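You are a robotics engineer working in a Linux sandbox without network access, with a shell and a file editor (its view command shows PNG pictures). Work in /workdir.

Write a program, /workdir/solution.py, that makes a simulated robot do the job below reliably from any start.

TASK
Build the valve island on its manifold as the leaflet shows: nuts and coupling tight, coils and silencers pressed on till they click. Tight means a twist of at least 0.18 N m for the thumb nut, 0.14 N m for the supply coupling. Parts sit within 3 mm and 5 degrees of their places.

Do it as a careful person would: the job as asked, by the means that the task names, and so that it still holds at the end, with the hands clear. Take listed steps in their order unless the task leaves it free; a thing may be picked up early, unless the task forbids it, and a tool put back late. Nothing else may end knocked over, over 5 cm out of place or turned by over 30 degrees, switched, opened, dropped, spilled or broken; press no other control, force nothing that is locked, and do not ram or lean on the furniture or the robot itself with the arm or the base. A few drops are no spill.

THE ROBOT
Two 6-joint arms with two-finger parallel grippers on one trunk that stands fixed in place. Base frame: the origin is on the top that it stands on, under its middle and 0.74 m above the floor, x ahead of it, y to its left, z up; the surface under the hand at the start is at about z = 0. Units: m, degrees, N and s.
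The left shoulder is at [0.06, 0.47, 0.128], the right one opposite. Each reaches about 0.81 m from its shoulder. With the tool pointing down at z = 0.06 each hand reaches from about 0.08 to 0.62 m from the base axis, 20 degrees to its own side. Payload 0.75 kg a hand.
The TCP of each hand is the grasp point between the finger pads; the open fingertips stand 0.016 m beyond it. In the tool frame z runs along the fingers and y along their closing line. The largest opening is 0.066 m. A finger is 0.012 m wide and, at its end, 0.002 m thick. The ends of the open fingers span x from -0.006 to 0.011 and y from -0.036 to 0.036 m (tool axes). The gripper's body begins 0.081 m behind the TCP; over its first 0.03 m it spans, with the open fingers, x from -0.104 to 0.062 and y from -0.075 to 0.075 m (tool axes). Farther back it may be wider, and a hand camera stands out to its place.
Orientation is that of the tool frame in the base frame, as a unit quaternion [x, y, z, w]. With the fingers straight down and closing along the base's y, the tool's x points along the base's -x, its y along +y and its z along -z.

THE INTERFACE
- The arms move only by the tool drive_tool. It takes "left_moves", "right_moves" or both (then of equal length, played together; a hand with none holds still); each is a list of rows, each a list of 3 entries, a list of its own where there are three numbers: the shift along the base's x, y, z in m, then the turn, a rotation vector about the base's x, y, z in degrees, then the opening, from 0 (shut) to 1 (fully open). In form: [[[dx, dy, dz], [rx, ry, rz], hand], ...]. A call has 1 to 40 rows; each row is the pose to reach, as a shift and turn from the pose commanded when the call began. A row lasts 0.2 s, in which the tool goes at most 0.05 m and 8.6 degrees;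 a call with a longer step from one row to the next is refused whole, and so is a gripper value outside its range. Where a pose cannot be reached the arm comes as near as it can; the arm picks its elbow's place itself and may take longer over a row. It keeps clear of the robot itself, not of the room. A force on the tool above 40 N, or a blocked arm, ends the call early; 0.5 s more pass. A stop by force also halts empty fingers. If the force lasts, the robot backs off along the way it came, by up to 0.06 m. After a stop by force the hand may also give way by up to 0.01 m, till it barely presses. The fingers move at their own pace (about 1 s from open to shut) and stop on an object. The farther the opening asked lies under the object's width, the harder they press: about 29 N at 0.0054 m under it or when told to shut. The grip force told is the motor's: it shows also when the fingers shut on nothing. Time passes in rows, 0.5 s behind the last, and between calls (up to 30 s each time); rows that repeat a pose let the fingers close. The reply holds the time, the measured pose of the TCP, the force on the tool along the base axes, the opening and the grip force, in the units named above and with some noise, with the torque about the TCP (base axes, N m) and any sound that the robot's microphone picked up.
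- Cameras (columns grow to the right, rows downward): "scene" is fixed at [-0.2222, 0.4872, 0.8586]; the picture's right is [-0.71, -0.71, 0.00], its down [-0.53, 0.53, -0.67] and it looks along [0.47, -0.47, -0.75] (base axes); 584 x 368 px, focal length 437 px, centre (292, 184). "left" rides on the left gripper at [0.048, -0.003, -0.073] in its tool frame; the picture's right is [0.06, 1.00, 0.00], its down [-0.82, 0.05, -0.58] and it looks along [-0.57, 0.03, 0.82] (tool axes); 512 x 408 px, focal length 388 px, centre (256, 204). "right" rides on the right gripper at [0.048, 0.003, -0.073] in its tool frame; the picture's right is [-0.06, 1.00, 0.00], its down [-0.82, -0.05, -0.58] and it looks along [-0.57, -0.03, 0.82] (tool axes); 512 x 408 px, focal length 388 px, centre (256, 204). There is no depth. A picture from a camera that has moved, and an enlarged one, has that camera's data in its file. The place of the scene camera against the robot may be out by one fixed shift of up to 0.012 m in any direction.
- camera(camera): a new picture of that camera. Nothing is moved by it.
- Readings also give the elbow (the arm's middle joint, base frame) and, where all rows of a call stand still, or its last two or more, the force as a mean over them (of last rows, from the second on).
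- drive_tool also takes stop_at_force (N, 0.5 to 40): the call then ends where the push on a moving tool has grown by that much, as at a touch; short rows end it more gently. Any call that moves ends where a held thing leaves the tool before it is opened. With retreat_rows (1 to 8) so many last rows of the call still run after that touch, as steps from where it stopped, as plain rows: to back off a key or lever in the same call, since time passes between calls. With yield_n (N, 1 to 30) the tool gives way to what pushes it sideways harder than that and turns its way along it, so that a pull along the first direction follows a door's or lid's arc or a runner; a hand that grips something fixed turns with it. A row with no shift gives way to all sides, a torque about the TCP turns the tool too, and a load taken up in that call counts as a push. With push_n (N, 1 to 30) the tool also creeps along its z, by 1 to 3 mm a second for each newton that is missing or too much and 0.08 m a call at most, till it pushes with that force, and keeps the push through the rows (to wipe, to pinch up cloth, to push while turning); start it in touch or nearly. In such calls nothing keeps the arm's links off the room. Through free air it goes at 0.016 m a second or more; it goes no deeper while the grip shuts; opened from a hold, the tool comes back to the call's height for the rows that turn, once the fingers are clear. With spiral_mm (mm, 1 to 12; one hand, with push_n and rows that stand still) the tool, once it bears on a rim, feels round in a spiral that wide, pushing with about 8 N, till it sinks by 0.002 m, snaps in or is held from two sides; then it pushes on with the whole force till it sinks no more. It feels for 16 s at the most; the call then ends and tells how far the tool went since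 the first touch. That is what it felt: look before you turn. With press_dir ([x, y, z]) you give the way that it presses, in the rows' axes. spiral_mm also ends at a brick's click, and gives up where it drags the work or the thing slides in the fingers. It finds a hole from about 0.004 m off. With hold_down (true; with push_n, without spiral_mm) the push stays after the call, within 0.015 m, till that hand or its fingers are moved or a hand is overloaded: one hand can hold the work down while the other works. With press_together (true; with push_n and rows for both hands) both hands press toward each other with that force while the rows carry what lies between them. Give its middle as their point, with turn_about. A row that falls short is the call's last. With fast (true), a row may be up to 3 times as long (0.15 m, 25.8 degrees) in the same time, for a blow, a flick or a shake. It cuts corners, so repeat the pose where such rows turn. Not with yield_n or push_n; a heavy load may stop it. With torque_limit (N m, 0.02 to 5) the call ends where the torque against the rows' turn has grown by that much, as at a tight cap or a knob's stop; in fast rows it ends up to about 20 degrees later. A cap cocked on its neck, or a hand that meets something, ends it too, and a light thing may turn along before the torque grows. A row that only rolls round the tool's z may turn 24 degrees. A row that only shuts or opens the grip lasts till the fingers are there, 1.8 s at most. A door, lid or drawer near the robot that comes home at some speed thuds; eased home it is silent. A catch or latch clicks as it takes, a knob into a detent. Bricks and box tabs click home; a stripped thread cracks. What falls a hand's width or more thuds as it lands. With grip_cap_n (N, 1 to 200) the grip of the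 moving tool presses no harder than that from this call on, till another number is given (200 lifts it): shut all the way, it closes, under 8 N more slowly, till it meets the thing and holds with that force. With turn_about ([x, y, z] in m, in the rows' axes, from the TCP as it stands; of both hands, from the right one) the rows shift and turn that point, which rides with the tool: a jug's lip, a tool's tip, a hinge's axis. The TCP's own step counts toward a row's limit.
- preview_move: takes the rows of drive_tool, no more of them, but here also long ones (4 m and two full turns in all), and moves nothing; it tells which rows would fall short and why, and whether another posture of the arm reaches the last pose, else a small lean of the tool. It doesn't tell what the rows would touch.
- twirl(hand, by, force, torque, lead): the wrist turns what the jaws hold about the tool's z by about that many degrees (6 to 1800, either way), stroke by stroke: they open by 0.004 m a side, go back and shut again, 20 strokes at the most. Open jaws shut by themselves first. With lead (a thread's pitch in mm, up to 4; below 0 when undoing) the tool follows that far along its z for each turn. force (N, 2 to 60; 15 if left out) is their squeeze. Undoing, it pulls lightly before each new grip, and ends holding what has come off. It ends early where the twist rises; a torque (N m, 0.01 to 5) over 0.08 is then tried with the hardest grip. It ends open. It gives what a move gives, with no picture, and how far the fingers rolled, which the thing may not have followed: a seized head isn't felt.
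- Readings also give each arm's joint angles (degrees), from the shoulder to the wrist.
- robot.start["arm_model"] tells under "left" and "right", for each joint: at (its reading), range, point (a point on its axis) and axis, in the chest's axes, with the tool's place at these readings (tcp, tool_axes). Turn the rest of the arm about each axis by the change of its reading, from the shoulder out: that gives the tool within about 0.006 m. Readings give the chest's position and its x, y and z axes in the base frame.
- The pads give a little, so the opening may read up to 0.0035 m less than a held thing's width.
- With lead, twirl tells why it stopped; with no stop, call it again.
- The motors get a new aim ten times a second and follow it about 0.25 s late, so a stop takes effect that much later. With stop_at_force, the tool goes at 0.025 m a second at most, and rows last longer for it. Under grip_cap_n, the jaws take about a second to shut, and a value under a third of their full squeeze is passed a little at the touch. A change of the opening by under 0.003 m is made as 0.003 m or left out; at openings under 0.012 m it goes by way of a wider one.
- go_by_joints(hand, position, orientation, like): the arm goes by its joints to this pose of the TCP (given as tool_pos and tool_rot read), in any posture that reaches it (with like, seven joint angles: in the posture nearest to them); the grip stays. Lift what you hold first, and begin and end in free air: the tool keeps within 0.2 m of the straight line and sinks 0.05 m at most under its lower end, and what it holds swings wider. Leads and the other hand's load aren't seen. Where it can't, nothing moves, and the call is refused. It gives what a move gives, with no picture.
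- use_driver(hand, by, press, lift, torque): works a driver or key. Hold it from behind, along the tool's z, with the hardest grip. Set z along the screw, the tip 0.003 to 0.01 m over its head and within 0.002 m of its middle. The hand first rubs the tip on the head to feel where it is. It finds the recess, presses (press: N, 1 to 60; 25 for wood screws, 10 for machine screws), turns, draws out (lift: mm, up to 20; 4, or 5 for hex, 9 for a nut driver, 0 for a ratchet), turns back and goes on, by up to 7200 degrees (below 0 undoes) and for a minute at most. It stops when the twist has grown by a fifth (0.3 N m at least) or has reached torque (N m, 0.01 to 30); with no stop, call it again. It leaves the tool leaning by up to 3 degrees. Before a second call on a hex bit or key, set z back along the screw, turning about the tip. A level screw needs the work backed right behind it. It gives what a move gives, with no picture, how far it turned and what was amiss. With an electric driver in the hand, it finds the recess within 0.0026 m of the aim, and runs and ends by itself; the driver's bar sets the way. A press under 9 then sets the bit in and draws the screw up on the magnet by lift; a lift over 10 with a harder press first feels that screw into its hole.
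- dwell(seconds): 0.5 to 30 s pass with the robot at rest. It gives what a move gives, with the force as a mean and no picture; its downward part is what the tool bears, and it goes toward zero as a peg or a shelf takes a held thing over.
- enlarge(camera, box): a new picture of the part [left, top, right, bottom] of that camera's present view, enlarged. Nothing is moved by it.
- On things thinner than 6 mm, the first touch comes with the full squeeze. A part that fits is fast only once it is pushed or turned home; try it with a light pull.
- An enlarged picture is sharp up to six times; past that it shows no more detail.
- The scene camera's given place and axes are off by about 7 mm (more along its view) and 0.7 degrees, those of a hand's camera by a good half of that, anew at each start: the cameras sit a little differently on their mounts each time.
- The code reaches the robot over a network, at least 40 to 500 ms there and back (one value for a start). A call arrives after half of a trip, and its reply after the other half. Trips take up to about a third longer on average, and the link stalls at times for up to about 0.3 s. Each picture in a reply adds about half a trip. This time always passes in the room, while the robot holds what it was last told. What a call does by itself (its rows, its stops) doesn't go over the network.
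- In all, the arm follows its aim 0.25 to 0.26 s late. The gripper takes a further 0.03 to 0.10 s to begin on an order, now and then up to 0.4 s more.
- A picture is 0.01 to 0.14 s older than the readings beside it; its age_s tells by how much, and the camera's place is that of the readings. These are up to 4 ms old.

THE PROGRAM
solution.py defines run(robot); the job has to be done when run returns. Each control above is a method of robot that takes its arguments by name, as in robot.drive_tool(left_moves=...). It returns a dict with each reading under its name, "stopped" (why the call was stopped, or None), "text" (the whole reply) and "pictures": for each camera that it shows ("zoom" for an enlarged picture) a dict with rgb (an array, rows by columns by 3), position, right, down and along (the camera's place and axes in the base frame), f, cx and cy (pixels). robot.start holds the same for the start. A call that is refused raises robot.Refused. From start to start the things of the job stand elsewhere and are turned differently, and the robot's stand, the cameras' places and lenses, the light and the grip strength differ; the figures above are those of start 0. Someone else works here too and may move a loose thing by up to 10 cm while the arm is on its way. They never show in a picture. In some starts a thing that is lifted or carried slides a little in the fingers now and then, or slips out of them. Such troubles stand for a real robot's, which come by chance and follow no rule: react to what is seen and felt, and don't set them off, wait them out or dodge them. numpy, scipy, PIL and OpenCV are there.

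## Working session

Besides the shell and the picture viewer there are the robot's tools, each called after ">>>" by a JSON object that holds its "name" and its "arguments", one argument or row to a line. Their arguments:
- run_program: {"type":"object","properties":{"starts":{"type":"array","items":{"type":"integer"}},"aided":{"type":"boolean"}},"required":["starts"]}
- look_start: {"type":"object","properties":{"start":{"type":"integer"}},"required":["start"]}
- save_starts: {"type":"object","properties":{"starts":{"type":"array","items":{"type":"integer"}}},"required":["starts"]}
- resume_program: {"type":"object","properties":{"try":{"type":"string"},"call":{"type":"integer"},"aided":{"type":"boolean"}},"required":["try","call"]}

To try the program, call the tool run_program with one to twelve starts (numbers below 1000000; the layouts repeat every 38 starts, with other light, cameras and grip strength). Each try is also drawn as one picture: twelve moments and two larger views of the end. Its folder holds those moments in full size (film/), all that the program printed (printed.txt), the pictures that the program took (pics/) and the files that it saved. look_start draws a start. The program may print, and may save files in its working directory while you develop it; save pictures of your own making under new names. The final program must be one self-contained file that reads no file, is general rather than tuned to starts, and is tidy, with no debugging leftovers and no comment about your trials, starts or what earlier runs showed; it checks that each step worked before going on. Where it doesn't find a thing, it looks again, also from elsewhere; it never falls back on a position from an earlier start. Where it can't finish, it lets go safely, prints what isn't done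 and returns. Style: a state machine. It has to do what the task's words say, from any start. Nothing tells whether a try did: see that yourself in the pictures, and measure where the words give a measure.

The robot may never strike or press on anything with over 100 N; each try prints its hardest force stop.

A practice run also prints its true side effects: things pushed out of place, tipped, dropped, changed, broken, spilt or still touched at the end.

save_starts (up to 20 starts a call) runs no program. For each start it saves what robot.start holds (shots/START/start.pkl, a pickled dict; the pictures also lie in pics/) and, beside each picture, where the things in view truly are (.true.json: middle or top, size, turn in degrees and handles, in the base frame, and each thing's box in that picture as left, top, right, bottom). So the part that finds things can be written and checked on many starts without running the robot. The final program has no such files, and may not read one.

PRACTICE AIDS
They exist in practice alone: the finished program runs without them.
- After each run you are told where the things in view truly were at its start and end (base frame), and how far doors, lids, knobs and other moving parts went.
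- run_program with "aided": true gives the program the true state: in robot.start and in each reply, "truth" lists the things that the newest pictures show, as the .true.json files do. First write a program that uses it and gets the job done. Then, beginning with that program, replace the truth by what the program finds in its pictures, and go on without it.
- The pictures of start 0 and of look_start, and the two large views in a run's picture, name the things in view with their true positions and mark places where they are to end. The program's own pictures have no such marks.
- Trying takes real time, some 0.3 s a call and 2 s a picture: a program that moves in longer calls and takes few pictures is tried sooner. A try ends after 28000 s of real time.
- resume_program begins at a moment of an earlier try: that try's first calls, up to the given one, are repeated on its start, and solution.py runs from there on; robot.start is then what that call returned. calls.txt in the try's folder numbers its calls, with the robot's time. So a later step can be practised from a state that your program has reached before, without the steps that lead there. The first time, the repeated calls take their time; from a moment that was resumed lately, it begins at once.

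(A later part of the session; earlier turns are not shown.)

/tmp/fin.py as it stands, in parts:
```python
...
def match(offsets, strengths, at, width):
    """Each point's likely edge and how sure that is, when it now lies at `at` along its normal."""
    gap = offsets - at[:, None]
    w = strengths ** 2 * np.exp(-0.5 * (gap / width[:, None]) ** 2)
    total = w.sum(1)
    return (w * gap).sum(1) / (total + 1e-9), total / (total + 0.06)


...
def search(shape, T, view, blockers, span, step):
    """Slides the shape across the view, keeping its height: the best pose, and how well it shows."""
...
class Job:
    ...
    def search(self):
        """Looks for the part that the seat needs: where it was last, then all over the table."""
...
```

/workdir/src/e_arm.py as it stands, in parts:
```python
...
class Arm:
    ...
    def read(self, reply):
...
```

```bash
cd /workdir && cat src/o_fit.py
```

```text
# ---------------------------------------------------------------------------------------------
# Fitting a part: sliding it onto its seat, and pressing or screwing it home.
# ---------------------------------------------------------------------------------------------

# Aims beside the measured one, along the tool's x and y, for a part that does not go on.
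DITHERS = [(0, 0), (0, 0), (1.4, 0), (-1.4, 0), (0, 1.2), (0, -1.2), (2.6, 0), (-2.6, 0)]
PITCH = 1.25
WRIST_FRICTION = 0.05    # N m; it shows in the twist that is read
TWIST_MARGIN = 0.06


class Fitting(Handling):
    def __init__(self, eyes, move, seat):
        super().__init__(eyes, move)
        self.seat = seat
        self.sector = self.turn_play = self.axis = self.thread_left = None

    def look_over(self, closely=False):
        view = self.arm.look()
        self.measure_held(view)
        self.measure_island(view, self.part_pose)
        if closely:
            close = self.arm.enlarge(view, apply(self.part_pose, self.kind.shape.corners), 1.1)
            self.measure_held(close, (1.2, 0.6, 0.35))
        note('error', self.error())

    def well_held(self):
        """Whether the part can go onto its seat as it now sits in the fingers."""
        if self.kind.fixing == "screw":
            return norm(self.held[:2, 3]) < 2.5 and angle_between(self.held[:3, 2], -Z) < 3
        tool = self.tool_for(self.goal)[None]
        relief = self.scene.relief()
        return np.isfinite(strain(self.arm, tool) + crowding(self.arm, tool, self.width, relief, (0,)))[0]

    def align(self, dither):
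        arm, height = self.arm, self.seat.entry + 5
        arm.go(self.tool_for(shift(z=height) @ self.goal), 8)
        self.look_over(closely=True)
        if norm(self.error()[:2]) > 3:
            arm.go(self.tool_for(shift(z=height) @ self.goal), 8)
        if abs(self.error()[2] - height) > 2:
            arm.dip(self.error()[2] - height)
        aim = self.goal[:3, 3] + arm.tool[:3, :2] @ dither
        for _ in range(12):
            turn = 0 if self.kind.round else self.error()[5]
            if np.hypot(norm((self.part_pose[:3, 3] - aim)[:2]), turn * RAD * self.kind.shape.radius) < 0.8:
                break
            arm.nudge(self.held[:3, 3], aim, -turn)
        note('aligned', dither, self.error(), _)

    def slide_on(self):
        for dither in DITHERS:
            self.align(dither)
            snapshot(self.eyes, 'aligned')
            self.arm.clicked = False
            self.arm.dip(self.error()[2] - self.seat.entry + 6, free=False, hold=2)
            note('dipped', self.error()); truth_note(self.kind)
            if self.catch_thread() if self.kind.fixing == "screw" else self.enter():
                return True
            note('MISSED'); truth_note(self.kind)
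            self.lift(self.seat.entry + 8 - self.error()[2], 8)
            self.look_over()
            if not self.well_held():
                break
        return False

    def enter(self):
        self.sink(max(self.seat.entry - 12, -3))
        if self.kind is BAR:
            self.look_over()
        error = self.error()
        return error[2] < self.seat.entry - 5.5 and (self.kind is not BAR or abs(error[4]) < 2.5)

    def press_home(self):
        """Presses the part down; tells whether it has clicked, if it is one that clicks."""
        arm = self.arm
        if self.seat.entry > 10:
            self.sink(-3)
        posture = arm.q
        for force in (6, 12, 18, 24, 30) if self.kind.fixing == "snap" else (8,):
            if not arm.clicked:
                arm.push(force, posture)
                note('pushed', force, self.error(), arm.reply[arm.name + '_force'], arm.reply['stopped'], arm.reply.get('heard'))
        return arm.clicked or self.kind.fixing == "set"

    def plan_strokes(self):
        """Finds the sector in which the wrist can roll over the seat and how wide the fingers can open in it,
        and turns the goal to the roll from which the camera sees most of the manifold."""
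        arm = self.arm
        rolls = np.arange(-164, 165, 4)
        q = np.tile(arm.joints_for(self.tool_for(self.goal)), (len(rolls), 1))
        q[:, 5] = arm.chain.hand * rolls
        tools = arm.tool_at(q)
        relief, choices = self.scene.relief(), []
        for play in TURN_PLAYS:
            free = np.isfinite(crowding(arm, tools, self.width + play, relief, (2,)))
            sectors = np.flatnonzero(np.diff(np.r_[0, free, 0])).reshape(-1, 2) - [0, 1]
            first, last = max(sectors, key=np.ptp, default=(0, 0))
            choices.append(((rolls[last] - rolls[first] - 16) // 60, play, first, last))
        _, self.turn_play, first, last = max(choices)
        self.sector = rolls[first], rolls[last]
        note('sector', self.sector, self.turn_play)
        if np.ptp(self.sector) < 64:
            raise Trouble(f"no room to turn the {self.kind.name}")
        starts = tools[first + 1:max(first + 2, last - 40)]    # these leave a first stroke that catches the thread
        start = starts[np.argmax(outlook(arm, shift(z=self.seat.entry) @ starts, self.scene.manifold))]
        self.goal = self.goal @ spin(Z, heading(inv(self.goal) @ start @ self.held))

    def face_sector(self):
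        """For a part that is on its seat already: chooses the pair of flats that lies within the sector."""
        self.plan_strokes()
        flats = heading(inv(self.part.T) @ self.goal) // self.kind.period
        self.part.T, self.play = self.part.T @ spin(Z, flats * self.kind.period), self.turn_play

    def over_thread(self):
        """The posture in which the hand is over the thread, at the part's height."""
        return np.r_[self.arm.joints_for(shift(z=self.thread_left) @ self.axis)[:5], self.arm.q[5]]

    def bear(self, force):
        self.arm.push(force, self.over_thread(), 2)

    def stay_on_axis(self, thread_left):
        self.thread_left = thread_left
        self.axis = shift(z=-thread_left) @ self.arm.tool

    def stroke(self, most=360, twist=0.12):
        """Rolls the wrist on, to the end of its sector at most; tells whether the twist stopped it."""
        arm, before = self.arm, self.arm.rolled
        stop = arm.roll(min(self.sector[1] - before, most), torque_limit=twist)
        self.thread_left = max(self.thread_left - PITCH * (arm.rolled - before) / 360, 0)
        note('stroke', arm.rolled - before, self.error()[:5], self.thread_left, '%.2fx' % arm.twist, arm.width, stop and 'STOP', arm.reply.get('heard')); truth_note(self.kind)
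        return stop

    def regrip(self, roll):
        """Opens the fingers, rolls toward this angle by whole flats of the part and grips again."""
        arm = self.arm
        self.bear(0.5)
        arm.grip(self.width + self.turn_play)
        back = shift(z=min(inv(self.kind.grips[self.grip])[2, 3] - self.held[2, 3], 0))    # what it slid in the fingers
        self.axis, self.held = back @ self.axis, back @ self.held
        if self.kind is NUT:    # the fingertips must pass over the bar, though the arm sags as it rolls
            arm.dip(-6)
        arm.roll(60 * int((roll - arm.rolled) / 59))
        for _ in range(3):
            beside = (arm.tool - self.axis)[:3, 3] - self.thread_left * Z
            if norm(beside[:2]) > 12:
                raise Dropped(f"the fingers have left the {self.kind.name}")
            if norm(beside - 0.5 * Z) > 3:
                note('   off axis', beside, self.thread_left)
                arm.lag = np.zeros(6)
                arm.step(self.over_thread() - arm.q)
        arm.grip(0)
        note('   regrip', (arm.tool - self.axis)[:3, 3] - self.thread_left * Z)
        if arm.width < self.width - 5:
            raise Dropped(f"the {self.kind.name} is not between the fingers")

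    def on_thread(self):
        """Pulls lightly: a part that the thread holds does not come up."""
        before = self.error()[2]
        self.bear(-5)
        note('pulled', self.error()[2] - before, self.error()); truth_note(self.kind)
        if self.error()[2] - before > 2.5:
            return False
        self.bear(2)
        return True

    def catch_thread(self):
        arm = self.arm
        arm.push(4)
        note('pushed', self.error()); truth_note(self.kind)
        self.stay_on_axis(self.kind.thread)
        self.stroke()
        return self.on_thread()

    def run_down(self, height):
        """Turns the part till so much of its thread is left; tells whether the twist stopped it first."""
        while self.thread_left > height + 0.05:
            if self.arm.rolled > self.sector[1] - 10:
                self.regrip(self.sector[0])
            if self.stroke((self.thread_left - height) / PITCH * 360):
                return True
        return False

    def screw_loosely(self):
        """Leaves the part just short of its seat; if it has come to bear, it is undone a little."""
        if self.run_down(0.4) and self.thread_left < 2:
            self.regrip(self.sector[1])
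            self.arm.roll(max(self.sector[0] - self.arm.rolled, -300))
        self.bear(0.5)
        return True

    def tighten(self):
        """Turns on in small steps; tells the highest twist that the part has borne twice running."""
        arm, twists = self.arm, [0, 0]
        enough = self.kind.tight + WRIST_FRICTION + TWIST_MARGIN
        for _ in range(9):
            if arm.rolled > self.sector[1] - 5 or min(twists[-2:]) > enough:
                break
            arm.roll(5)
            twists.append(arm.twist)
        note('tighten', ['%.2fx' % t for t in twists[2:]], arm.width, arm.reply.get('heard')); truth_note(self.kind)
        return np.minimum(twists[1:], twists[:-1]).max() - WRIST_FRICTION

    def screw_home(self):
        """Runs the part down its thread and tightens it; tells whether it is tight."""
        arm, borne = self.arm, 0.0
        for _ in range(int(3600 / (np.ptp(self.sector) // 60 * 60)) + 10):
            if arm.rolled > self.sector[1] - 10:
                self.regrip(self.sector[0])
            if self.stroke(twist=min(0.12 + max(borne, 0), self.kind.tight + 0.06)):
                self.bear(0.5)
                borne = self.tighten()
                self.bear(0.5)
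                if borne > self.kind.tight + TWIST_MARGIN:
                    return True
                if arm.rolled - self.sector[0] > 58:
                    self.regrip(self.sector[0])
        self.bear(0.5)
        return borne > self.kind.tight
```

```bash
cd /workdir && cat src/n_hand.py
```

```text
# ---------------------------------------------------------------------------------------------
# Handling a part: picking it up, carrying it and setting it down.
# ---------------------------------------------------------------------------------------------

class Handling:
    """One move of one part. `held` is the part's pose in the tool's frame."""

    def __init__(self, eyes, move):
        self.eyes, self.scene, self.arm, self.part, self.goal = eyes, eyes.scene, move.arm, move.part, move.goal
        self.kind, self.grip, self.play = move.part.kind, move.grip, move.play
        self.held = self.taken = inv(self.kind.grips[move.grip])
        self.width = self.kind.widths[move.grip]
        self.doubt = (2, 0.5)    # how far the camera may be from where it is thought to be

    @property
    def part_pose(self):
        return self.arm.tool @ self.held

    @property
    def holding(self):
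        return self.arm.opening == 0 and self.arm.width > 7

    def tool_for(self, T):
        return T @ inv(self.held)

    def error(self):
        """How the part stands against its goal, in the goal's frame."""
        return twist_of(inv(self.goal) @ self.part_pose)

    def lift(self, height, step=20):
        T = shift(z=height) @ self.arm.tool
        self.arm.go(drawn_in(self.arm, T) if height > 25 else T, step)

    def hover(self):
        """Takes the open fingers to just above the part, back along the tool if there is room."""
        arm, part = self.arm, self.part
        grasp = self.tool_for(part.T)
        arm.drift, arm.opening = np.eye(4), min(self.width + self.play, OPEN)
        top = apply(part.T, self.kind.shape.corners)[:, 2].max()
        rise = top + 12 - apply(grasp, fingers(round(arm.opening)).corners)[:, 2].min()
        way_back = np.array([grasp @ shift(z=share * rise / grasp[2, 2]) for share in (0.25, 0.5, 0.75, 1)])
        relief = self.scene.relief(but=part)
        free = np.isfinite(strain(arm, way_back) + crowding(arm, way_back, arm.opening, relief)).all()
        self.eyes.travel(arm, [way_back[-1]] * int(free) + [drawn_in(arm, shift(z=rise) @ grasp)])

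    def sight_part(self):
        """Looks at the part once more; tells whether it still lies there."""
        arm, part, shape = self.arm, self.part, self.kind.shape
        view = arm.look()
        blockers = self.scene.blockers(view)
        if part.perched:
            self.measure_island(view, part.T)
            found = fit(shape, part.T, [view], belief([1.5] * 3 + [3] * 3), blockers[:1])
            part.T = found.T
            return found.quality > 0.35
        colours = self.scene.colours(view)
        start = slid_along(shape, part.T, [colours], self.scene.blockers, 9)[1]
        found = fit(shape, part.T, [view], on_table(part.T, 5, 1.5), blockers, (3.5, 2, 1.2), start)
        note('hover', self.kind.name, evidence(shape, found.T, colours, blockers), found.quality, true_part(self.kind, part.place))
        keep('hover', kind=self.kind.name, T=found.T, camera=view.camera, mount=arm.mount, width=arm.width)
        if found.quality < 0.48 or evidence(shape, found.T, colours, blockers) < 10:
            return part.confirmed
        close = arm.enlarge(view, apply(found.T, shape.corners))
        closer = fit(shape, found.T, [close], on_table(found.T, 5, 2), blockers, (1.5, 0.7, 0.4))
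        T = closer.T if closer.quality > 0.4 else found.T
        note('   close', closer.quality, twist_of(inv(part.T) @ T))
        part.T = settled(self.kind, T)
        arm.drift = shift(z=(apply(part.T, shape.middle) - apply(T, shape.middle))[2])
        keep('hover', kind=self.kind.name, T=T, camera=close.camera, mount=arm.mount, width=arm.width)
        return True

    def reach_in(self):
        """Brings the open fingers round the part; tells whether they got there."""
        arm, grasp = self.arm, self.tool_for(self.part.T)
        if not arm.can_reach(grasp):
            note('CANNOT REACH')
            return False
        for _ in range(3):
            stop = arm.go(grasp, 10, stop_at_force=25)
            gap = np.abs(twist_of(inv(grasp) @ arm.tool)[:3]).max()
            if stop or gap < 1.6:
                break
        note('reached', gap, stop)
        return gap < 2.8

    def grasp(self):
        """Centres the fingers on the part and shuts them; tells whether they stand as far apart as they should."""
        arm, part = self.arm, self.part
        view = arm.look()
        blockers = [own_fingers(view)] if part.perched else self.scene.blockers(view)
        found = fit(self.kind.shape, part.T, [view], on_table(part.T, 1.5, 0.5), blockers)
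        keep('hover', kind=self.kind.name, T=found.T, camera=view.camera, mount=arm.mount, width=arm.width)
        T = found.T if found.quality > 0.48 else part.T
        note('between', found.quality, twist_of(inv(part.T) @ found.T), (inv(arm.tool) @ T - self.held)[:3, 3])
        for _ in range(4):
            if norm((self.part_pose - T)[:2, 3]) > (0.8 if self.kind.fixing == "screw" else 1.8):
                arm.nudge(self.held[:3, 3], T[:3, 3], 0)
        beside = twist_of(inv(arm.tool) @ T @ inv(self.held))
        arm.grip(0)
        note('gripped', arm.width, self.width, arm.reply[arm.name + '_gripper_force'], beside)
        self.held = self.taken = from_twist(beside * [1, 0, 1, 0, 1, 0]) @ self.held
        if part.vague and self.holding:
            self.width = arm.width + 1
        return -5 < arm.width - self.width < 2

    def carry(self, height):
        load = apply(self.held, self.kind.shape.probes)
        self.eyes.travel(self.arm, [drawn_in(self.arm, self.tool_for(shift(z=height) @ self.goal))], load=load)
        if not self.holding:
            raise Dropped(f"the {self.arm.name} hand is empty")

    def measure_held(self, view, reaches=(2.5, 1.2, 0.6)):
        """The part is most likely where it was taken; a clearly better fit shows that it has slid."""
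        tool, shape = self.arm.tool, self.kind.shape
        A = adjoint(shift(z=-8) @ self.taken)
        blockers = [own_fingers(view, 0.8)]

        def fitted(spread, reaches, swing=0):
            start = tool @ shift(z=8) @ spin(Y, swing) @ shift(z=-8) @ self.held
            return fit(shape, tool @ self.taken, [view], A.T @ belief(spread) @ A, blockers, reaches, start)

        firm = fitted([1, 0.4, 1, 0.5, 0.5, 0.5], reaches)
        swings = range(-9, 10, 3) if self.kind is BAR else [0]
        slid = max((fitted([4, 0.5, 4, 1, 5, 1], (5, 3) + reaches, swing) for swing in swings), key=lambda f: f.amount)
        found = slid if slid.amount > 1.15 * firm.amount else firm
        keep('held', kind=self.kind.name, T=found.T, before=tool @ self.taken, camera=view.camera, mount=self.arm.mount, width=self.arm.width)
        note('held', firm.quality, slid.quality, found.amount, twist_of(inv(self.taken) @ inv(tool) @ found.T), 'SLID' * (found is slid))
        self.held = inv(tool) @ found.T
        if found is slid:
            self.taken = self.held

    def measure_island(self, view, part_pose):
        """Corrects the arm's pose by where the view shows the manifold and what is fitted on it."""
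        arm, manifold = self.arm, self.scene.manifold
        blockers = [own_fingers(view), (self.kind.shape, part_pose, 1.5)]
        island, prior = self.scene.island(), as_seen(view, manifold, *self.doubt)
        fits = [fit(island, manifold, [view], prior, blockers, wider + (1.2, 0.6)) for wider in ((4, 2.5), (1.2,))]
        found = max(fits, key=lambda f: f.amount)
        self.doubt = (0.8, 0.2)
        keep('island', T=found.T, camera=view.camera, filled=[s.filled for s in self.scene.seats])
        change = manifold @ inv(found.T)
        note('island', found.quality, found.amount, twist_of(inv(self.goal) @ change @ self.goal))
        arm.drift = change @ arm.drift
        view.camera = change @ view.camera

    def sink(self, height):
        """Lowers the part straight down to a height over its goal, levelling it on the way."""
        x, y, _, _, _, turn = self.error()
        self.arm.go(self.tool_for(shift(z=height) @ self.goal @ shift(x, y) @ spin(Z, turn)), 4, free=False, hold=2)
        note('sunk', height, self.error(), self.arm.reply['stopped'], self.arm.reply.get('heard'))

    def release(self, play=SEAT_PLAY):
        self.arm.push(0.5)
        self.arm.grip(self.width + play)
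        note('released', self.error())
        self.lift(25, 8)
        self.lift(30)

    def touch_down(self):
        arm = self.arm
        self.carry(30)
        if not self.part.vague:
            self.measure_held(arm.look())
        arm.go(self.tool_for(shift(z=6) @ self.goal), 10)
        arm.go(shift(z=self.goal[2, 3] - 5 - self.part_pose[2, 3]) @ arm.tool, 4, free=False, hold=2)

    def set_down(self):
        self.touch_down()
        self.part.T, self.part.confirmed, self.part.barred = settled(self.kind, self.part_pose), False, set()
        self.release(TABLE_PLAY)

    def tip_over(self):
        """Stands the part on the table leaning so far that it falls flat as the fingers draw back."""
        arm = self.arm
        self.touch_down()
        arm.push(0.5)
        arm.grip(self.width + SEAT_PLAY)
        arm.go(arm.tool @ shift(z=-25), 8)
        self.lift(40)
```

```bash
cd /workdir && sed -n 600,770p runs/041_start53/notes.txt | grep -vE "STATE (choose|approach|grasp)|SNAP|off axis|sector" | cut -c1-150; cat src/k_scene.py | sed -n 1,110p
```

```text
669 inspect thumb nut 1 0.69 0.81 [-0.26 0.36 1.91 -1.67 2.21 8.30] (0.81 0.81 0.81 0.21 0.20)
669    TRUE [277.00 28.00 86.00] -146.00 0
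669 MOVE thumb nut 1 left 6 0.08 False [277.86 28.56] [277.71 28.94 76.00]
671 island 0.64 222.95 [-0.25 -0.78 -0.51 0.15 -0.22 -0.11]
674 reached 1.04 None
675 between 0.71 [0.16 -0.16 0.41 -0.13 -0.10 -1.11] [-0.60 0.08 -1.45]
676 gripped 25.00 26 29.00 [-0.57 0.14 -1.45 0.16 -0.08 1.33]
677 pulled 2.87 [1.39 -0.03 2.84 -0.88 -0.14 -0.73]
677    TRUE [277.00 28.00 86.00] -145.00 0
678 TROUBLE the part slipped out of the left hand 
678 STATE after_drop
681 STATE inspect_loose
683 inspect thumb nut 1 0.65 0.85 [-0.04 0.20 1.76 -0.07 1.45 6.21] (0.85 0.85 0.85 0.31 0.32)
683    TRUE [277.00 28.00 86.00] -134.00 0
683 MOVE thumb nut 1 left 6 0.05 False [277.94 28.80] [277.71 28.94 76.00]
685 island 0.63 230.10 [-0.06 -0.79 -0.24 0.09 -0.24 -0.19]
687 reached 1.12 None
688 between 0.74 [0.33 -0.45 0.65 -0.03 -0.31 -1.93] [0.44 -2.13 -0.96]
692 gripped 24.40 26 29.30 [0.73 0.08 -0.67 -0.30 -0.38 1.80]
693 pulled -0.00 [1.65 -0.16 0.59 -1.42 -0.43 -0.41]
693    TRUE [277.00 28.00 86.00] -134.00 0
694 STATE fasten
697 released [1.61 -0.55 0.46 -1.44 -0.47 -0.50]
699 STATE inspect
701 inspect thumb nut 1 0.64 0.84 [0.11 0.17 1.58 0.19 1.73 6.08] (0.84 0.84 0.84 0.27 0.30)
701    TRUE [277.00 28.00 86.00] -134.00 0
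703 inspect thumb nut 1 0.65 0.84 [-0.04 -0.29 1.64 0.84 0.38 -7.69] (0.84 0.84 0.84 0.12 0.15)
703    TRUE [277.00 28.00 86.00] -134.00 0
705 inspect thumb nut 1 0.69 0.79 [-0.16 0.36 1.97 -2.03 2.49 -4.81] (0.79 0.79 0.79 0.21 0.23)
705    TRUE [277.00 28.00 86.00] -134.00 0
705 MOVE thumb nut 1 left 2 0.03 False [277.31 28.94] [277.71 28.94 76.00]
707 island 0.65 233.37 [-0.60 -0.06 -0.36 -0.17 -0.27 -0.16]
711 reached 0.60 None
712 between 0.78 [-0.35 -0.01 0.73 0.29 -0.38 0.71] [-0.15 -0.00 -0.43]
713 gripped 24.60 26 28.70 [-0.19 -0.21 -0.43 -0.57 0.09 -0.79]
714 pulled 0.09 [0.70 -1.67 0.38 -1.77 1.31 -3.53]
714    TRUE [277.00 28.00 86.00] -134.00 0
715 STATE fasten
718 released [0.32 -1.78 -0.09 -1.65 1.23 -3.48]
720 STATE inspect
722 inspect thumb nut 1 0.64 0.85 [0.14 0.18 1.53 0.25 1.88 4.41] (0.85 0.85 0.85 0.29 0.31)
722    TRUE [277.00 28.00 86.00] -134.00 0
724 inspect thumb nut 1 0.64 0.84 [0.00 -0.35 1.40 1.45 0.40 -2.74] (0.84 0.84 0.83 0.14 0.13)
724    TRUE [277.00 28.00 86.00] -134.00 0
724 MOVE thumb nut 2 left 8 3.00 True [159.52 201.19] [122.00 -32.00 0.00]
726 hover thumb nut 61.17 0.72 TRUE thumb  d4 z8 yaw-95 tilt0
727    close 0.64 [0.68 0.15 0.74 0.21 0.69 3.62]
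729 reached 0.68 None
730 between 0.70 [-0.01 -0.06 -0.18 0.45 0.80 0.44] [0.39 0.54 0.12]
731 gripped 24.40 26 28.90 [0.16 0.15 0.12 -1.06 0.61 -0.17]
732 STATE relay
734 held 0.88 0.88 89.70 [1.31 0.73 -1.69 0.29 0.16 0.02] 
738 released [1.95 -0.04 0.12 -0.15 0.24 -0.18]
740 MOVE thumb nut 2 right 9 0.00 False [124.18 -31.79] [279.29 -167.05 76.00]
744 hover thumb nut 90.76 0.87 TRUE thumb  d3 z8 yaw-105 tilt0
745    close 0.73 [-1.72 2.05 1.20 0.48 0.89 21.06]
747 reached 1.48 None
748 between 0.86 [-0.53 0.18 -0.75 0.18 -0.05 -1.06] [-0.23 -0.59 0.73]
749 gripped 24.80 26 28.80 [-0.30 -0.50 0.73 0.23 0.19 0.90]
750 STATE bring
752 held 0.50 0.36 56.42 [-0.57 -0.36 -1.34 0.32 0.17 0.09] 
752 island 0.71 131.41 [-0.41 -1.36 1.64 0.53 0.02 -0.15]
752 error [-1.17 0.07 33.68 1.00 0.15 -0.42]
752 STATE slide_on
754 held 0.61 0.63 67.97 [-0.59 -0.34 -1.36 0.28 -0.04 0.07] 
754 island 0.70 144.08 [0.52 0.49 -0.21 -0.16 0.34 -0.03]
755 held 0.54 0.64 132.70 [-0.31 -0.06 -0.56 0.90 0.40 -1.96] SLID
755 error [-0.30 -1.05 14.05 0.37 0.27 -1.76]
757 aligned (0 0) [-0.22 -0.74 14.20 0.78 0.57 -1.55] 2
758 dipped [0.36 -0.47 6.60 1.35 -0.39 -1.54]
758    TRUE [277.00 -168.00 91.00] 77.00 0
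759 pushed [0.35 -0.43 6.48 1.35 -0.36 -1.32]
759    TRUE [277.00 -168.00 91.00] 77.00 0
760 stroke 172.47 [1.22 -0.34 5.46 1.53 -0.95] 6.80 0.05x 24.10 None None
760    TRUE [277.00 -168.00 90.00] -97.00 0
761 pulled 0.33 [1.28 -0.14 5.79 1.62 -1.09 -173.92]
761    TRUE [277.00 -168.00 90.00] -97.00 0
762 STATE fasten
768    regrip [-0.05 0.10 -1.50]
769 stroke 300.29 [1.25 0.02 4.05 1.44 -1.03] 5.76 0.02x 24.10 None None
769    TRUE [277.00 -168.00 89.00] -38.00 0
775    regrip [0.13 0.14 0.81]
776 stroke 299.37 [1.27 -0.36 4.94 1.31 -1.62] 4.72 0.04x 24.10 None None
776    TRUE [277.00 -168.00 88.00] 22.00 0
782    regrip [0.14 0.16 0.26]
783 stroke 299.58 [0.97 -0.33 3.19 0.94 -1.02] 3.68 0.08x 24.10 None None
783    TRUE [277.00 -168.00 87.00] 82.00 0
789    regrip [0.79 0.31 0.43]
790 stroke 299.31 [0.78 -0.60 2.52 0.88 -0.93] 2.64 0.03x 24.10 None None
790    TRUE [277.00 -168.00 86.00] 143.00 0
796    regrip [-0.49 -0.06 1.61]
797 stroke 299.90 [1.48 -0.10 2.52 1.12 -1.03] 1.60 0.07x 24.10 None None
797    TRUE [277.00 -168.00 85.00] -158.00 0
803    regrip [-0.56 0.01 1.44]
804 stroke 299.69 [1.49 0.18 1.38 1.25 -1.22] 0.56 -0.00x 24.10 None None
804    TRUE [277.00 -168.00 84.00] -98.00 0
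810    regrip [-0.26 0.13 0.19]
811 stroke 234.71 [0.68 0.29 -0.73 1.65 -0.92] 0 -0.11x 24.10 STOP None
811    TRUE [277.00 -168.00 83.00] 27.00 0
817 tighten (0.18x 0.19x 0.25x 0.32x 0.32x) 24.40 None
817    TRUE [277.00 -168.00 83.00] 9.00 0
820 released [0.92 -0.17 -0.82 1.53 -1.03 -130.65]
822 STATE inspect
824 inspect thumb nut 2 0.59 0.79 [-0.01 -0.17 -0.58 1.34 -0.72 -3.49] (0.79 0.78 0.18 0.19 0.27)
824    TRUE [277.00 -168.00 83.00] 9.00 0
824 MOVE thumb nut 1 left 4 0.00 False [277.71 28.94] [277.71 28.94 76.00]
827 island 0.65 230.01 [-0.81 -0.41 -0.28 0.08 -0.46 -0.15]
830 reached 1.39 None
831 between 0.76 [-0.11 0.05 1.17 0.33 -0.19 1.45] [0.52 0.65 -2.58]
834 gripped 24.40 26 28.90 [0.32 0.59 0.23 -0.26 -0.07 -1.65]
835 pulled -0.00 [0.89 -0.73 0.42 -1.57 0.55 -0.05]
835    TRUE [277.00 28.00 86.00] -134.00 0
836 STATE fasten
837 stroke 112.59 [-2.20 -1.25 -0.76 -2.41 -0.76] 0 -0.12x 24.40 STOP None
837    TRUE [277.00 28.00 85.00] 115.00 0
847 tighten (0.13x 0.11x 0.11x 0.11x 0.09x 0.11x 0.07x 0.11x 0.10x) 24.40 None
847    TRUE [277.00 28.00 85.00] 72.00 0
854    regrip [-1.06 -0.62 -0.38]
855 stroke 272.50 [1.10 0.65 -0.21 -1.50 -1.00] 0 -0.06x 24.40 STOP None
855    TRUE [277.00 28.00 84.00] 164.00 0
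864 tighten (0.17x 0.23x 0.22x 0.22x 0.23x 0.25x 0.25x 0.29x) 24.40 None
864    TRUE [277.00 28.00 84.00] 127.00 0
870    regrip [-1.27 0.59 1.51]
871 stroke 28.58 [-1.11 -2.14 1.63 -0.05 2.20] 0 -0.11x 24.40 STOP None
871    TRUE [277.00 28.00 84.00] 100.00 0
881 tighten (0.35x 0.24x 0.06x 0.19x 0.25x 0.19x 0.08x 0.17x 0.25x) 20.80 None
881    TRUE [277.00 28.00 84.00] 97.00 0
887    regrip [-0.97 2.44 1.18]
888 stroke 20.72 [-0.59 -0.60 1.77 -0.34 1.49] 0 -0.10x 24.40 STOP None
888    TRUE [277.00 28.00 84.00] 94.00 0
891 tighten (0.30x 0.34x) 24.40 None
891    TRUE [277.00 28.00 84.00] 89.00 0
894 released [-0.95 -1.24 1.58 -0.30 1.81 99.43]


# ---------------------------------------------------------------------------------------------
# What is known of the table: the seats on the manifold in the leaflet's order, and the parts.
# ---------------------------------------------------------------------------------------------

class Seat:
    """A part's place on the manifold; what it slides onto stands `entry` above that place."""

    def __init__(self, name, kind, place, height, entry):
        self.name, self.kind, self.entry = name, kind, entry
        self.local = shift(*place, DECK + height)
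        self.filled = False
        self.waits_for = None    # another seat that must be filled before this one's part is tightened
        self.attempts = 0

    def poses(self, manifold):
        angles = range(0, 360, 15 if self.kind.round else self.kind.period)
        return np.array([manifold @ self.local @ spin(Z, angle) for angle in angles])


def leaflet_steps():
    order = [SILVER, RED, BLANK, SILVER]
    seats = [Seat(f"{kind.name} on station {k + 1}", kind, STATIONS[k], 0, 8) for k, kind in enumerate(order)]
    seats.append(Seat("clamp bar", BAR, (0, STUDS[0][1]), STEP, STUD_TOP - STEP))
    seats += [Seat(f"thumb nut {k + 1}", NUT, place, STEP + BAR_HEIGHT, STUD_TOP - STEP - BAR_HEIGHT)
              for k, place in enumerate(STUDS)]
    seats[-2].waits_for = seats[-1]    # one tight nut alone would lever the bar's other end up
    seats += [Seat(f"coil on station {k + 1}", COIL, (STATIONS[k][0], STEM_Y), HEAD, STEM_TOP - HEAD)
              for k, kind in enumerate(order) if kind is not BLANK]
    seats += [Seat(f"silencer {k + 1}", SILENCER, place, 0, 10) for k, place in enumerate(EXHAUSTS)]
    return seats + [Seat("supply coupling", COUPLING, SUPPLY, 0, 9.3)]


class Scene:
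    def __init__(self, arms):
        self.arms = arms
        self.calibration = Calibration(arms)
        self.leaflet = self.tape = None
        self.seats = leaflet_steps()
        self.loose = []
        self.guesses = []

    @property
    def manifold(self):
        return self.calibration.manifold

    def fitted(self, but=None):
        return [(seat.kind.shape, self.manifold @ seat.local) for seat in self.seats if seat.filled and seat is not but]

    def island(self, but=None):
        """The manifold with what is fitted on it, as one shape."""
        return joined([(MANIFOLD, np.eye(4))] + [(shape, inv(self.manifold) @ T) for shape, T in self.fitted(but)])

    def fixtures(self, but=None):
        standing = [(MANIFOLD, self.manifold), (OUTSIDE, self.manifold), (LEAFLET, self.leaflet)]
        return robot_stands(self.arms) + standing + self.fitted(but)

    def things(self, but=None):
        return self.fixtures(but) + [(part.kind.shape, part.T) for part in self.loose + self.guesses if part is not but]

    def relief(self, but=None):
        return Relief(self.things(but) + [(KEEP_CLEAR, shift(*arm.chain.shoulder[:2])) for arm in self.arms])

    def blockers(self, view):
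        return [own_fingers(view)] + [(shape, T, 1.5) for shape, T in [(MANIFOLD, self.manifold)] + self.fitted()]

    def colours(self, view):
        mast, *stands = robot_stands(self.arms)
        hidden = covered(view, [mast, (DECK_BLOCK, self.manifold), (OUTSIDE, self.manifold)] + self.fitted(), 4)
        hidden |= cover(view, LEAFLET, self.leaflet, 8)
        black = covered(view, stands + [(MANIFOLD, self.manifold)], 4)
        return Colours(view, hidden, black, cover(view, TAPE, self.tape, 6))

    def next_seat(self):
        """The first seat to be done; a part that has waited to be tightened counts as loose again."""
        for seat in self.seats:
            if seat.waits_for and seat.waits_for.filled:
                seat.filled, seat.waits_for = False, None
                self.loose.append(Part(seat.kind, self.manifold @ seat.local))
        return next((seat for seat in self.seats if not seat.filled), None)

    def missing(self, kind):
        needed = sum(seat.kind is kind and not seat.filled for seat in self.seats)
        return needed - sum(part.kind is kind and not part.vague for part in self.loose)
```

```bash
cd /workdir && sed -n 1085,1215p runs/041_start53/notes.txt | grep -vE "STATE (choose|approach|grasp)|SNAP|island|held" | cut -c1-130 | awk '{print}' | head -95; echo; grep -n -B14 -A32 "no room" runs/041_start55/notes.txt | grep -vE "SNAP|island|held" | cut -c1-130
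```

```text
1193 STATE slide_on
1196 error [0.62 1.67 10.80 0.50 0.31 0.18]
1198 aligned (0 0) [0.54 0.02 13.86 0.06 0.11 0.21] 1
1199 dipped [-0.57 0.59 6.96 0.83 0.44 0.21]
1199    TRUE [299.00 70.00 68.00] 107.00 0
1200 pushed [-0.79 0.44 6.81 0.71 0.44 0.17]
1200    TRUE [299.00 70.00 68.00] 107.00 0
1201 stroke 91.18 [-0.95 0.61 6.14 -0.67 0.65] 6.68 0.04x 23.10 None None
1201    TRUE [299.00 70.00 68.00] 16.00 0
1202 pulled 3.47 [-0.31 0.80 9.61 -0.76 1.20 -91.05]
1202    TRUE [299.00 70.00 68.00] 16.00 0
1202 MISSED
1202    TRUE [299.00 70.00 68.00] 16.00 0
1204 error [-1.13 0.31 16.62 -0.79 2.51 -91.31]
1207 error [0.10 0.04 20.46 -3.59 -2.25 -0.41]
1208 aligned (0 0) [-0.53 -0.35 20.26 -3.40 -2.21 -0.37] 0
1209 dipped [-0.77 -0.31 17.21 -2.86 -2.06 -0.45]
1209    TRUE [299.00 70.00 68.00] 106.00 0
1210 pushed [-0.82 -0.32 17.14 -2.87 -2.01 -0.42]
1210    TRUE [299.00 70.00 68.00] 106.00 0
1211 stroke 91.03 [-1.43 0.63 16.65 -2.60 0.74] 6.68 0.08x 10.70 None None
1211    TRUE [299.00 70.00 68.00] 15.00 0
1212 pulled 0.16 [-1.00 0.87 16.80 -2.51 0.62 -91.38]
1212    TRUE [299.00 70.00 68.00] 15.00 0
1213 STATE fasten
1216    off axis [-1.44 2.10 -4.83] 6.68
1217    off axis [0.28 0.61 -3.74] 6.68
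1218    off axis [-1.02 -0.09 -3.15] 6.68
1220    regrip [0.09 0.33 -2.24]
1221 stroke 62.49 [-0.79 0.64 14.54 -3.12 2.03] 6.47 0.00x 23.10 None None
1221    TRUE [299.00 70.00 67.00] -46.00 0
1225    regrip [-0.11 0.69 -2.16]
1226 stroke 59.62 [-0.77 0.65 14.28 -3.07 2.02] 6.26 0.03x 23.10 None None
1226    TRUE [299.00 70.00 67.00] -105.00 0
1230    regrip [-0.12 0.69 -2.04]
1231 stroke 59.89 [-0.76 0.60 14.17 -3.20 2.05] 6.05 0.02x 23.10 None None
1231    TRUE [299.00 70.00 67.00] -165.00 0
1235    regrip [-0.02 0.52 -1.82]
1236 stroke 60.08 [-0.65 0.56 14.20 -3.11 2.03] 5.84 0.08x 23.10 None None
1236    TRUE [299.00 70.00 67.00] 135.00 0
1240    regrip [0.15 0.64 -1.62]
1241 stroke 59.62 [-0.47 0.51 14.14 -3.10 1.97] 5.64 0.04x 23.10 None None
1241    TRUE [299.00 70.00 66.00] 76.00 0
1245    regrip [0.20 0.34 -2.04]
1246 stroke 59.80 [-0.82 0.54 13.67 -3.17 1.98] 5.43 0.06x 23.10 None None
1246    TRUE [299.00 70.00 66.00] 16.00 0
1250    regrip [0.17 0.88 -1.63]
1251 stroke 60.43 [-0.39 0.53 13.86 -3.20 1.97] 5.22 0.06x 23.10 None None
1251    TRUE [299.00 70.00 66.00] -45.00 0
1255    regrip [0.07 0.05 -1.79]
1256 stroke 59.59 [-0.84 0.77 14.06 -3.20 2.06] 5.01 -0.01x 23.10 None None
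1256    TRUE [299.00 70.00 66.00] -104.00 0
1260    regrip [0.09 0.67 -1.20]
1261 stroke 60.53 [-0.44 0.46 15.04 -3.15 2.04] 4.80 0.06x 10.70 None None
1261    TRUE [299.00 70.00 65.00] -163.00 0
1265    regrip [-0.19 -0.60 0.20]
1265 TROUBLE the supply coupling is not between the fingers 
1265 STATE after_drop
1268 STATE inspect_loose
1270 inspect supply coupling 0.68 0.73 [-0.37 0.05 2.81 0.55 -0.52 14.55] (0.66 0.73 0.69 0.64 0.67 0.73)
1270    TRUE [299.00 70.00 65.00] -165.00 0
1270 MOVE supply coupling left 2 0.07 False [299.22 71.63] [299.38 71.12 44.00]
1270 sector (16 104) 10
1276 reached 1.67 None
1277 between 0.75 [0.06 -0.18 -0.39 -0.03 -0.03 -0.19] [0.19 0.52 -1.10]
1278 gripped 23.10 26 29.00 [0.16 0.40 -1.10 -0.34 0.06 -0.12]
1279 pulled 0.09 [-0.92 -0.05 4.57 -0.62 -0.12 -27.63]
1279    TRUE [299.00 70.00 65.00] -165.00 0
1280 STATE fasten
1281 stroke 55.80 [-1.02 -0.46 4.14 -0.60 -0.57] 4.69 -0.01x 23.10 None None
1281    TRUE [299.00 70.00 65.00] 140.00 0
1285    regrip [0.05 0.34 -0.34]
1286 stroke 59.90 [-0.63 0.05 3.64 -0.38 -0.50] 4.48 0.02x 23.10 None None
1286    TRUE [299.00 70.00 65.00] 80.00 0
1290    regrip [0.04 0.16 -0.70]
1291 stroke 60.68 [-0.62 -0.27 3.17 -0.56 -0.56] 4.27 0.02x 23.10 None None
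1291    TRUE [299.00 70.00 65.00] 19.00 0
1295    regrip [0.09 0.02 -0.93]
1296 stroke 60.50 [-0.64 -0.14 2.81 -0.57 -0.53] 4.06 0.03x 23.10 None None
1296    TRUE [299.00 70.00 64.00] -41.00 0
1299    off axis [-1.56 1.04 -2.87] 4.06
1301    regrip [0.04 0.18 0.14]
1302 stroke 59.90 [-0.82 -0.10 3.56 -0.55 -0.41] 3.85 0.06x 23.10 None None
1302    TRUE [299.00 70.00 64.00] -100.00 0
1306    regrip [0.23 -0.10 -0.99]
1307 stroke 60.01 [-0.49 -0.13 2.25 -0.28 -0.46] 3.64 0.01x 23.10 None None
1307    TRUE [299.00 70.00 64.00] -160.00 0
1311    regrip [0.01 0.48 -1.38]
1312 stroke 59.66 [-0.65 0.15 1.58 -0.30 -0.42] 3.44 0.07x 23.10 None None
1312    TRUE [299.00 70.00 64.00] 140.00 0
1316    regrip [0.14 0.36 -1.87]
1317 stroke 60.44 [-0.69 0.14 0.96 -0.30 -0.37] 3.23 0.03x 23.10 None None
1317    TRUE [299.00 70.00 63.00] 79.00 0
1321    regrip [0.09 0.40 -1.98]
1322 stroke 59.80 [-0.50 0.21 0.65 -0.41 -0.41] 3.02 0.01x 23.10 None None

573-656 released [0.50 -0.41 1.90 -0.33 -0.93 -0.08]
574-658 STATE choose
576-658 MOVE supply coupling left 0 0.00 False [122.21 -31.69] [301.05 268.18 44.00]
577-658 STATE approach
578-662 hover supply coupling 36.28 0.58 TRUE supply d4 z19 yaw-149 tilt0
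579-663    close 0.41 [5.77 -2.58 -1.80 -2.37 -2.78 1.48]
580-665 reached 1.25 None
581-665 STATE grasp
582-666 between 0.71 [-0.49 1.54 2.96 0.45 -0.06 -0.73] [1.24 0.99 -3.59]
583-669 gripped 22.20 26 28.10 [-0.34 -0.00 -4.35 0.13 -0.06 1.07]
584-670 STATE bring
585-670 sector (-164 -164) 16
586:670 TROUBLE no room to turn the supply coupling 
587-670 STATE recover
588-671 STATE put_down
589-671 STATE relay
591-677 released [0.22 0.43 5.36 0.15 0.08 -0.31]
592-679 STATE choose
594-679 MOVE supply coupling left 0 0.00 False [121.89 -33.05] [301.05 268.18 44.00]
595-679 STATE approach
596-681 hover supply coupling 44.04 0.75 TRUE supply d3 z19 yaw-150 tilt0
597-682    close 0.59 [-0.08 -0.31 2.24 -0.05 -0.41 -0.26]
598-686 reached 2.51 None
599-686 STATE grasp
600-687 between 0.71 [0.49 -0.29 -0.86 0.31 -0.21 0.05] [-0.29 -1.96 -1.65]
601-689 gripped 23.10 26 27.70 [-0.05 -0.82 -1.34 -0.21 0.31 -0.12]
602-690 STATE bring
603-690 sector (-144 -52) 6
606-692 error [-1.10 0.03 39.11 -0.33 0.61 0.07]
607-692 STATE slide_on
611-695 error [0.72 -0.22 13.55 -0.94 -0.05 -0.45]
612-695 aligned (0 0) [0.72 -0.22 13.55 -0.94 -0.05 -0.45] 0
614-696 dipped [0.81 -0.31 8.97 -1.55 -0.44 -0.42]
615-696    TRUE [299.00 270.00 68.00] -76.00 0
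616-697 pushed [0.77 -0.26 8.93 -1.54 -0.38 -0.42]
617-697    TRUE [299.00 270.00 68.00] -76.00 0
618-698 stroke 87.31 [0.41 -0.06 8.51 -0.73 -0.41] 6.70 0.03x 23.30 None None
```

```bash
cd /workdir && python3 - <<'E'
import glob,re
rows=[]
for f in sorted(glob.glob('runs/0[34]*_start*/notes.txt')):
    N=open(f).read().splitlines()
    for i,l in enumerate(N):
        m=re.match(r'\d+ pulled (-?[\d.]+)',l)
        if m:
            def z(l):
                m=re.search(r'TRUE \[([-\d. ]+)\]',l); return float(m.group(1).split()[2]) if m else None
            za=z(N[i+1]) if i+1<len(N) else None; zb=z(N[i-1])
            rows.append((float(m.group(1)),zb,za,f[5:16]))
print(len(rows))
import numpy as np
v=np.array([r[0] for r in rows]); print(np.histogram(v,[-5,0.5,1,1.5,2,2.5,3,3.5,4,5,7,10,30]))
for r in sorted(rows,key=lambda r:r[0]):
    if r[0]>1.7 or (r[1] and r[2] and r[2]-r[1]>1): print(r)
E
grep -n "def push" -A32 src/e_arm.py
```

```text
177
(array([142,  13,   7,   5,   4,   2,   2,   0,   1,   1,   0,   0]), array([-5. ,  0.5,  1. ,  1.5,  2. ,  2.5,  3. ,  3.5,  4. ,  5. ,  7. ,
       10. , 30. ]))
(1.85, None, 91.0, '041_start53')
(1.97, 68.0, 68.0, '032_start11')
(2.12, 90.0, 90.0, '032_start12')
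(2.23, None, 86.0, '041_start53')
(2.27, 90.0, 90.0, '031_start20')
(2.37, 92.0, 94.0, '041_start59')
(2.52, 91.0, 94.0, '032_start13')
(2.87, None, 86.0, '041_start53')
(3.35, 90.0, 90.0, '041_start53')
(3.47, 68.0, 68.0, '041_start53')
(4.03, None, 87.0, '032_start12')
(6.01, 91.0, 96.0, '040_start37')
178:    def push(self, force, posture=None, rows=4):
179-        """Presses straight down, from where the tool is or from a posture near it; below 0 it pulls."""
180-        aim = (self.q if posture is None else posture) + self.lead_for(force)
181-        return self.play(np.linspace(self.q + self.lag, aim, rows + 1)[np.r_[1:rows + 1, rows]])
182-
183-    def roll(self, angle, pace=8.2, **options):
184-        """Rolls the wrist about the tool's z, leaving the other joints' aims as they are."""
185-        shares = np.linspace(0, 1, int(abs(angle) / pace) + 2)[1:]
186-        return self.play(self.q + self.lag + np.outer(shares, np.eye(6)[5] * self.chain.hand * angle), **options)
187-
188-    def grip(self, opening, **options):
189-        self.opening = float(np.clip(opening, 0, OPEN))
190-        return self.play([self.q + self.lag], **options)
191-
192-    def view_of(self, picture):
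193-        """The picture as a view; its camera's pose is also the finest reading of the joints."""
194-        self.q = self.chain.inverse(camera_in(picture) @ inv(self.given_mount))
195-        view = View(picture, self.tool @ self.mount)
196-        view.arm, view.q, view.width = self, self.q, self.width
197-        return view
198-
199-    def look(self):
200-        return self.view_of(self.robot.camera(camera=self.name)["pictures"][self.name])
201-
202-    def enlarge(self, view, points, border=1.25):
203-        """An enlarged picture of these points, from where the view was taken."""
204-        pixels = np.clip(view.project(points)[0], 0, view.size)
205-        low, high = pixels.min(0), pixels.max(0)
206-        size = view.size * np.clip(border * ((high - low) / view.size).max(), 1 / 6, 1)
207-        corner = np.clip((low + high - size) / 2, 0, view.size - size)
208-        box = [int(round(v)) for v in (*corner, *(corner + size))]
209-        return self.view_of(self.robot.enlarge(camera=self.name, box=box)["pictures"]["zoom"])
```

```bash
cd /workdir && grep -n -B6 -A16 "no clear way" runs/041_start50/notes.txt | grep -vE "SNAP|island|held" | cut -c1-130; grep -n "no clear way" -B32 src/l_look.py | cut -c1-140; grep -n -B3 -A12 "MISSED" runs/041_start42/notes.txt | grep -vE "SNAP|island|held" | cut -c1-120 | head -60
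```

```text
450-557 inspect coil on station 2 0.65 0.63 [0.01 -0.07 0.47 -0.02 0.01 -1.22] (0.62 0.63 0.21 0.22 0.20 0.14)
451-557    TRUE [312.00 -13.00 92.00] -91.00 0
452-557 STATE choose
454-557 MOVE coil on station 4 right 0 5.57 False [206.02 -503.59] [304.24 -126.96 78.00]
455-557 STATE approach
456:557 TROUBLE no clear way for the right arm 
457-557 STATE recover
458-558 STATE choose
460-558 MOVE coil on station 4 right 0 5.57 False [206.02 -503.59] [304.24 -126.96 78.00]
461-558 STATE approach
462-560 hover coil 66.28 0.77 TRUE coil d5 z14 yaw172 tilt0
463-561    close 0.69 [-0.20 0.47 0.29 0.20 0.24 -0.23]
464-562 CANNOT REACH
465-563 STATE choose
467-563 MOVE coil on station 4 right 30 6.38 False [206.07 -504.02] [304.24 -126.96 78.00]
468-563 STATE approach
469-565 hover coil 99.39 0.85 TRUE coil d5 z14 yaw172 tilt0
470-566    close 0.71 [-0.24 0.27 0.05 -0.61 -0.53 0.43]
471-567 CANNOT REACH
472-568 STATE choose
4-# Looking round: the survey of the table, and close looks.
5-# ---------------------------------------------------------------------------------------------
6-
7-# The camera's distance from the shoulder, its bearing toward the middle, the tool's angle from upright.
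8-SURVEY = [(260, -10, 147), (270, -55, 147), (400, 0, 140), (250, 25, 147), (400, 25, 135),
9-          (400, 48, 128), (420, 65, 140), (400, 80, 147), (250, 70, 147)]
10-
11-
12-def overlook(arm, radius, bearing, tilt, height=420):
13-    T = spin(Z, arm.chain.hand * bearing) @ spin(Y, tilt) @ spin(Z, arm.chain.hand * 168)
14-    camera = arm.chain.shoulder * [1, 1, 0] + apply(spin(Z, arm.chain.hand * bearing), [radius, 0, height])
15-    return pose(camera - T[:3, :3] @ arm.mount[:3, 3], T[:3, :3])
16-
17-
18-class Eyes:
19-    def __init__(self, scene):
20-        self.scene = scene
21-        self.busy = None
22-
23-    def travel(self, arm, goals, relief=None, load=np.zeros((0, 3))):
24-        """Takes the arm to the first of the goals to which there is a clear way."""
25-        if self.busy not in (None, arm):
26-            self.park()
27-        self.busy = arm
28-        relief = relief or self.scene.relief()
29-        for goal in goals[:12]:
30-            path = route(arm, goal, relief, load)
31-            if path is not None:
32-                stop = arm.follow(path)
33-                if stop:
34-                    raise Trouble(f"the {arm.name} arm was stopped: {stop}")
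35-                return
36:        raise Trouble(f"no clear way for the {arm.name} arm")
225-286 error [3.89 -2.83 20.97 -0.87 -1.00 -0.53]
226:286 MISSED
227-286    TRUE [279.00 -165.00 91.00] 90.00 0
230-288 error [4.35 -4.74 28.60 -0.85 -1.04 -0.51]
234-291 error [-0.74 1.56 24.78 0.23 -0.24 -0.02]
235-293 aligned (0 0) [0.60 0.29 25.32 -0.64 -0.46 -0.11] 2
237-294 dipped [0.94 0.40 21.10 -0.18 0.04 -0.11]
238-294    TRUE [277.00 -168.00 91.00] 90.00 0
--
242-296 error [2.69 -1.93 20.79 -0.77 -1.03 -0.21]
243:296 MISSED
244-296    TRUE [278.00 -166.00 91.00] 90.00 0
247-298 error [4.10 -2.24 28.76 -0.89 -1.43 -0.10]
251-301 error [0.53 0.04 25.32 -0.04 -0.25 0.31]
252-305 aligned (1.40 0) [1.21 0.17 26.03 -0.36 -0.56 0.22] 4
254-306 dipped [1.18 -0.06 21.41 0.05 -0.04 -0.30]
255-306    TRUE [278.00 -167.00 91.00] 90.00 0
--
259-308 error [3.61 -3.47 20.68 -0.83 -1.01 -0.59]
260:308 MISSED
261-308    TRUE [280.00 -165.00 91.00] 90.00 0
264-310 error [3.26 -4.27 29.56 -1.05 -1.10 -0.70]
268-313 error [1.29 1.75 25.62 0.11 -0.30 0.07]
269-315 aligned (-1.40 0) [-1.04 -0.46 26.16 -0.74 0.21 0.16] 2
271-316 dipped [-2.04 0.71 12.59 0.63 1.79 0.12]
272-316    TRUE [277.00 -170.00 82.00] 90.00 3
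```

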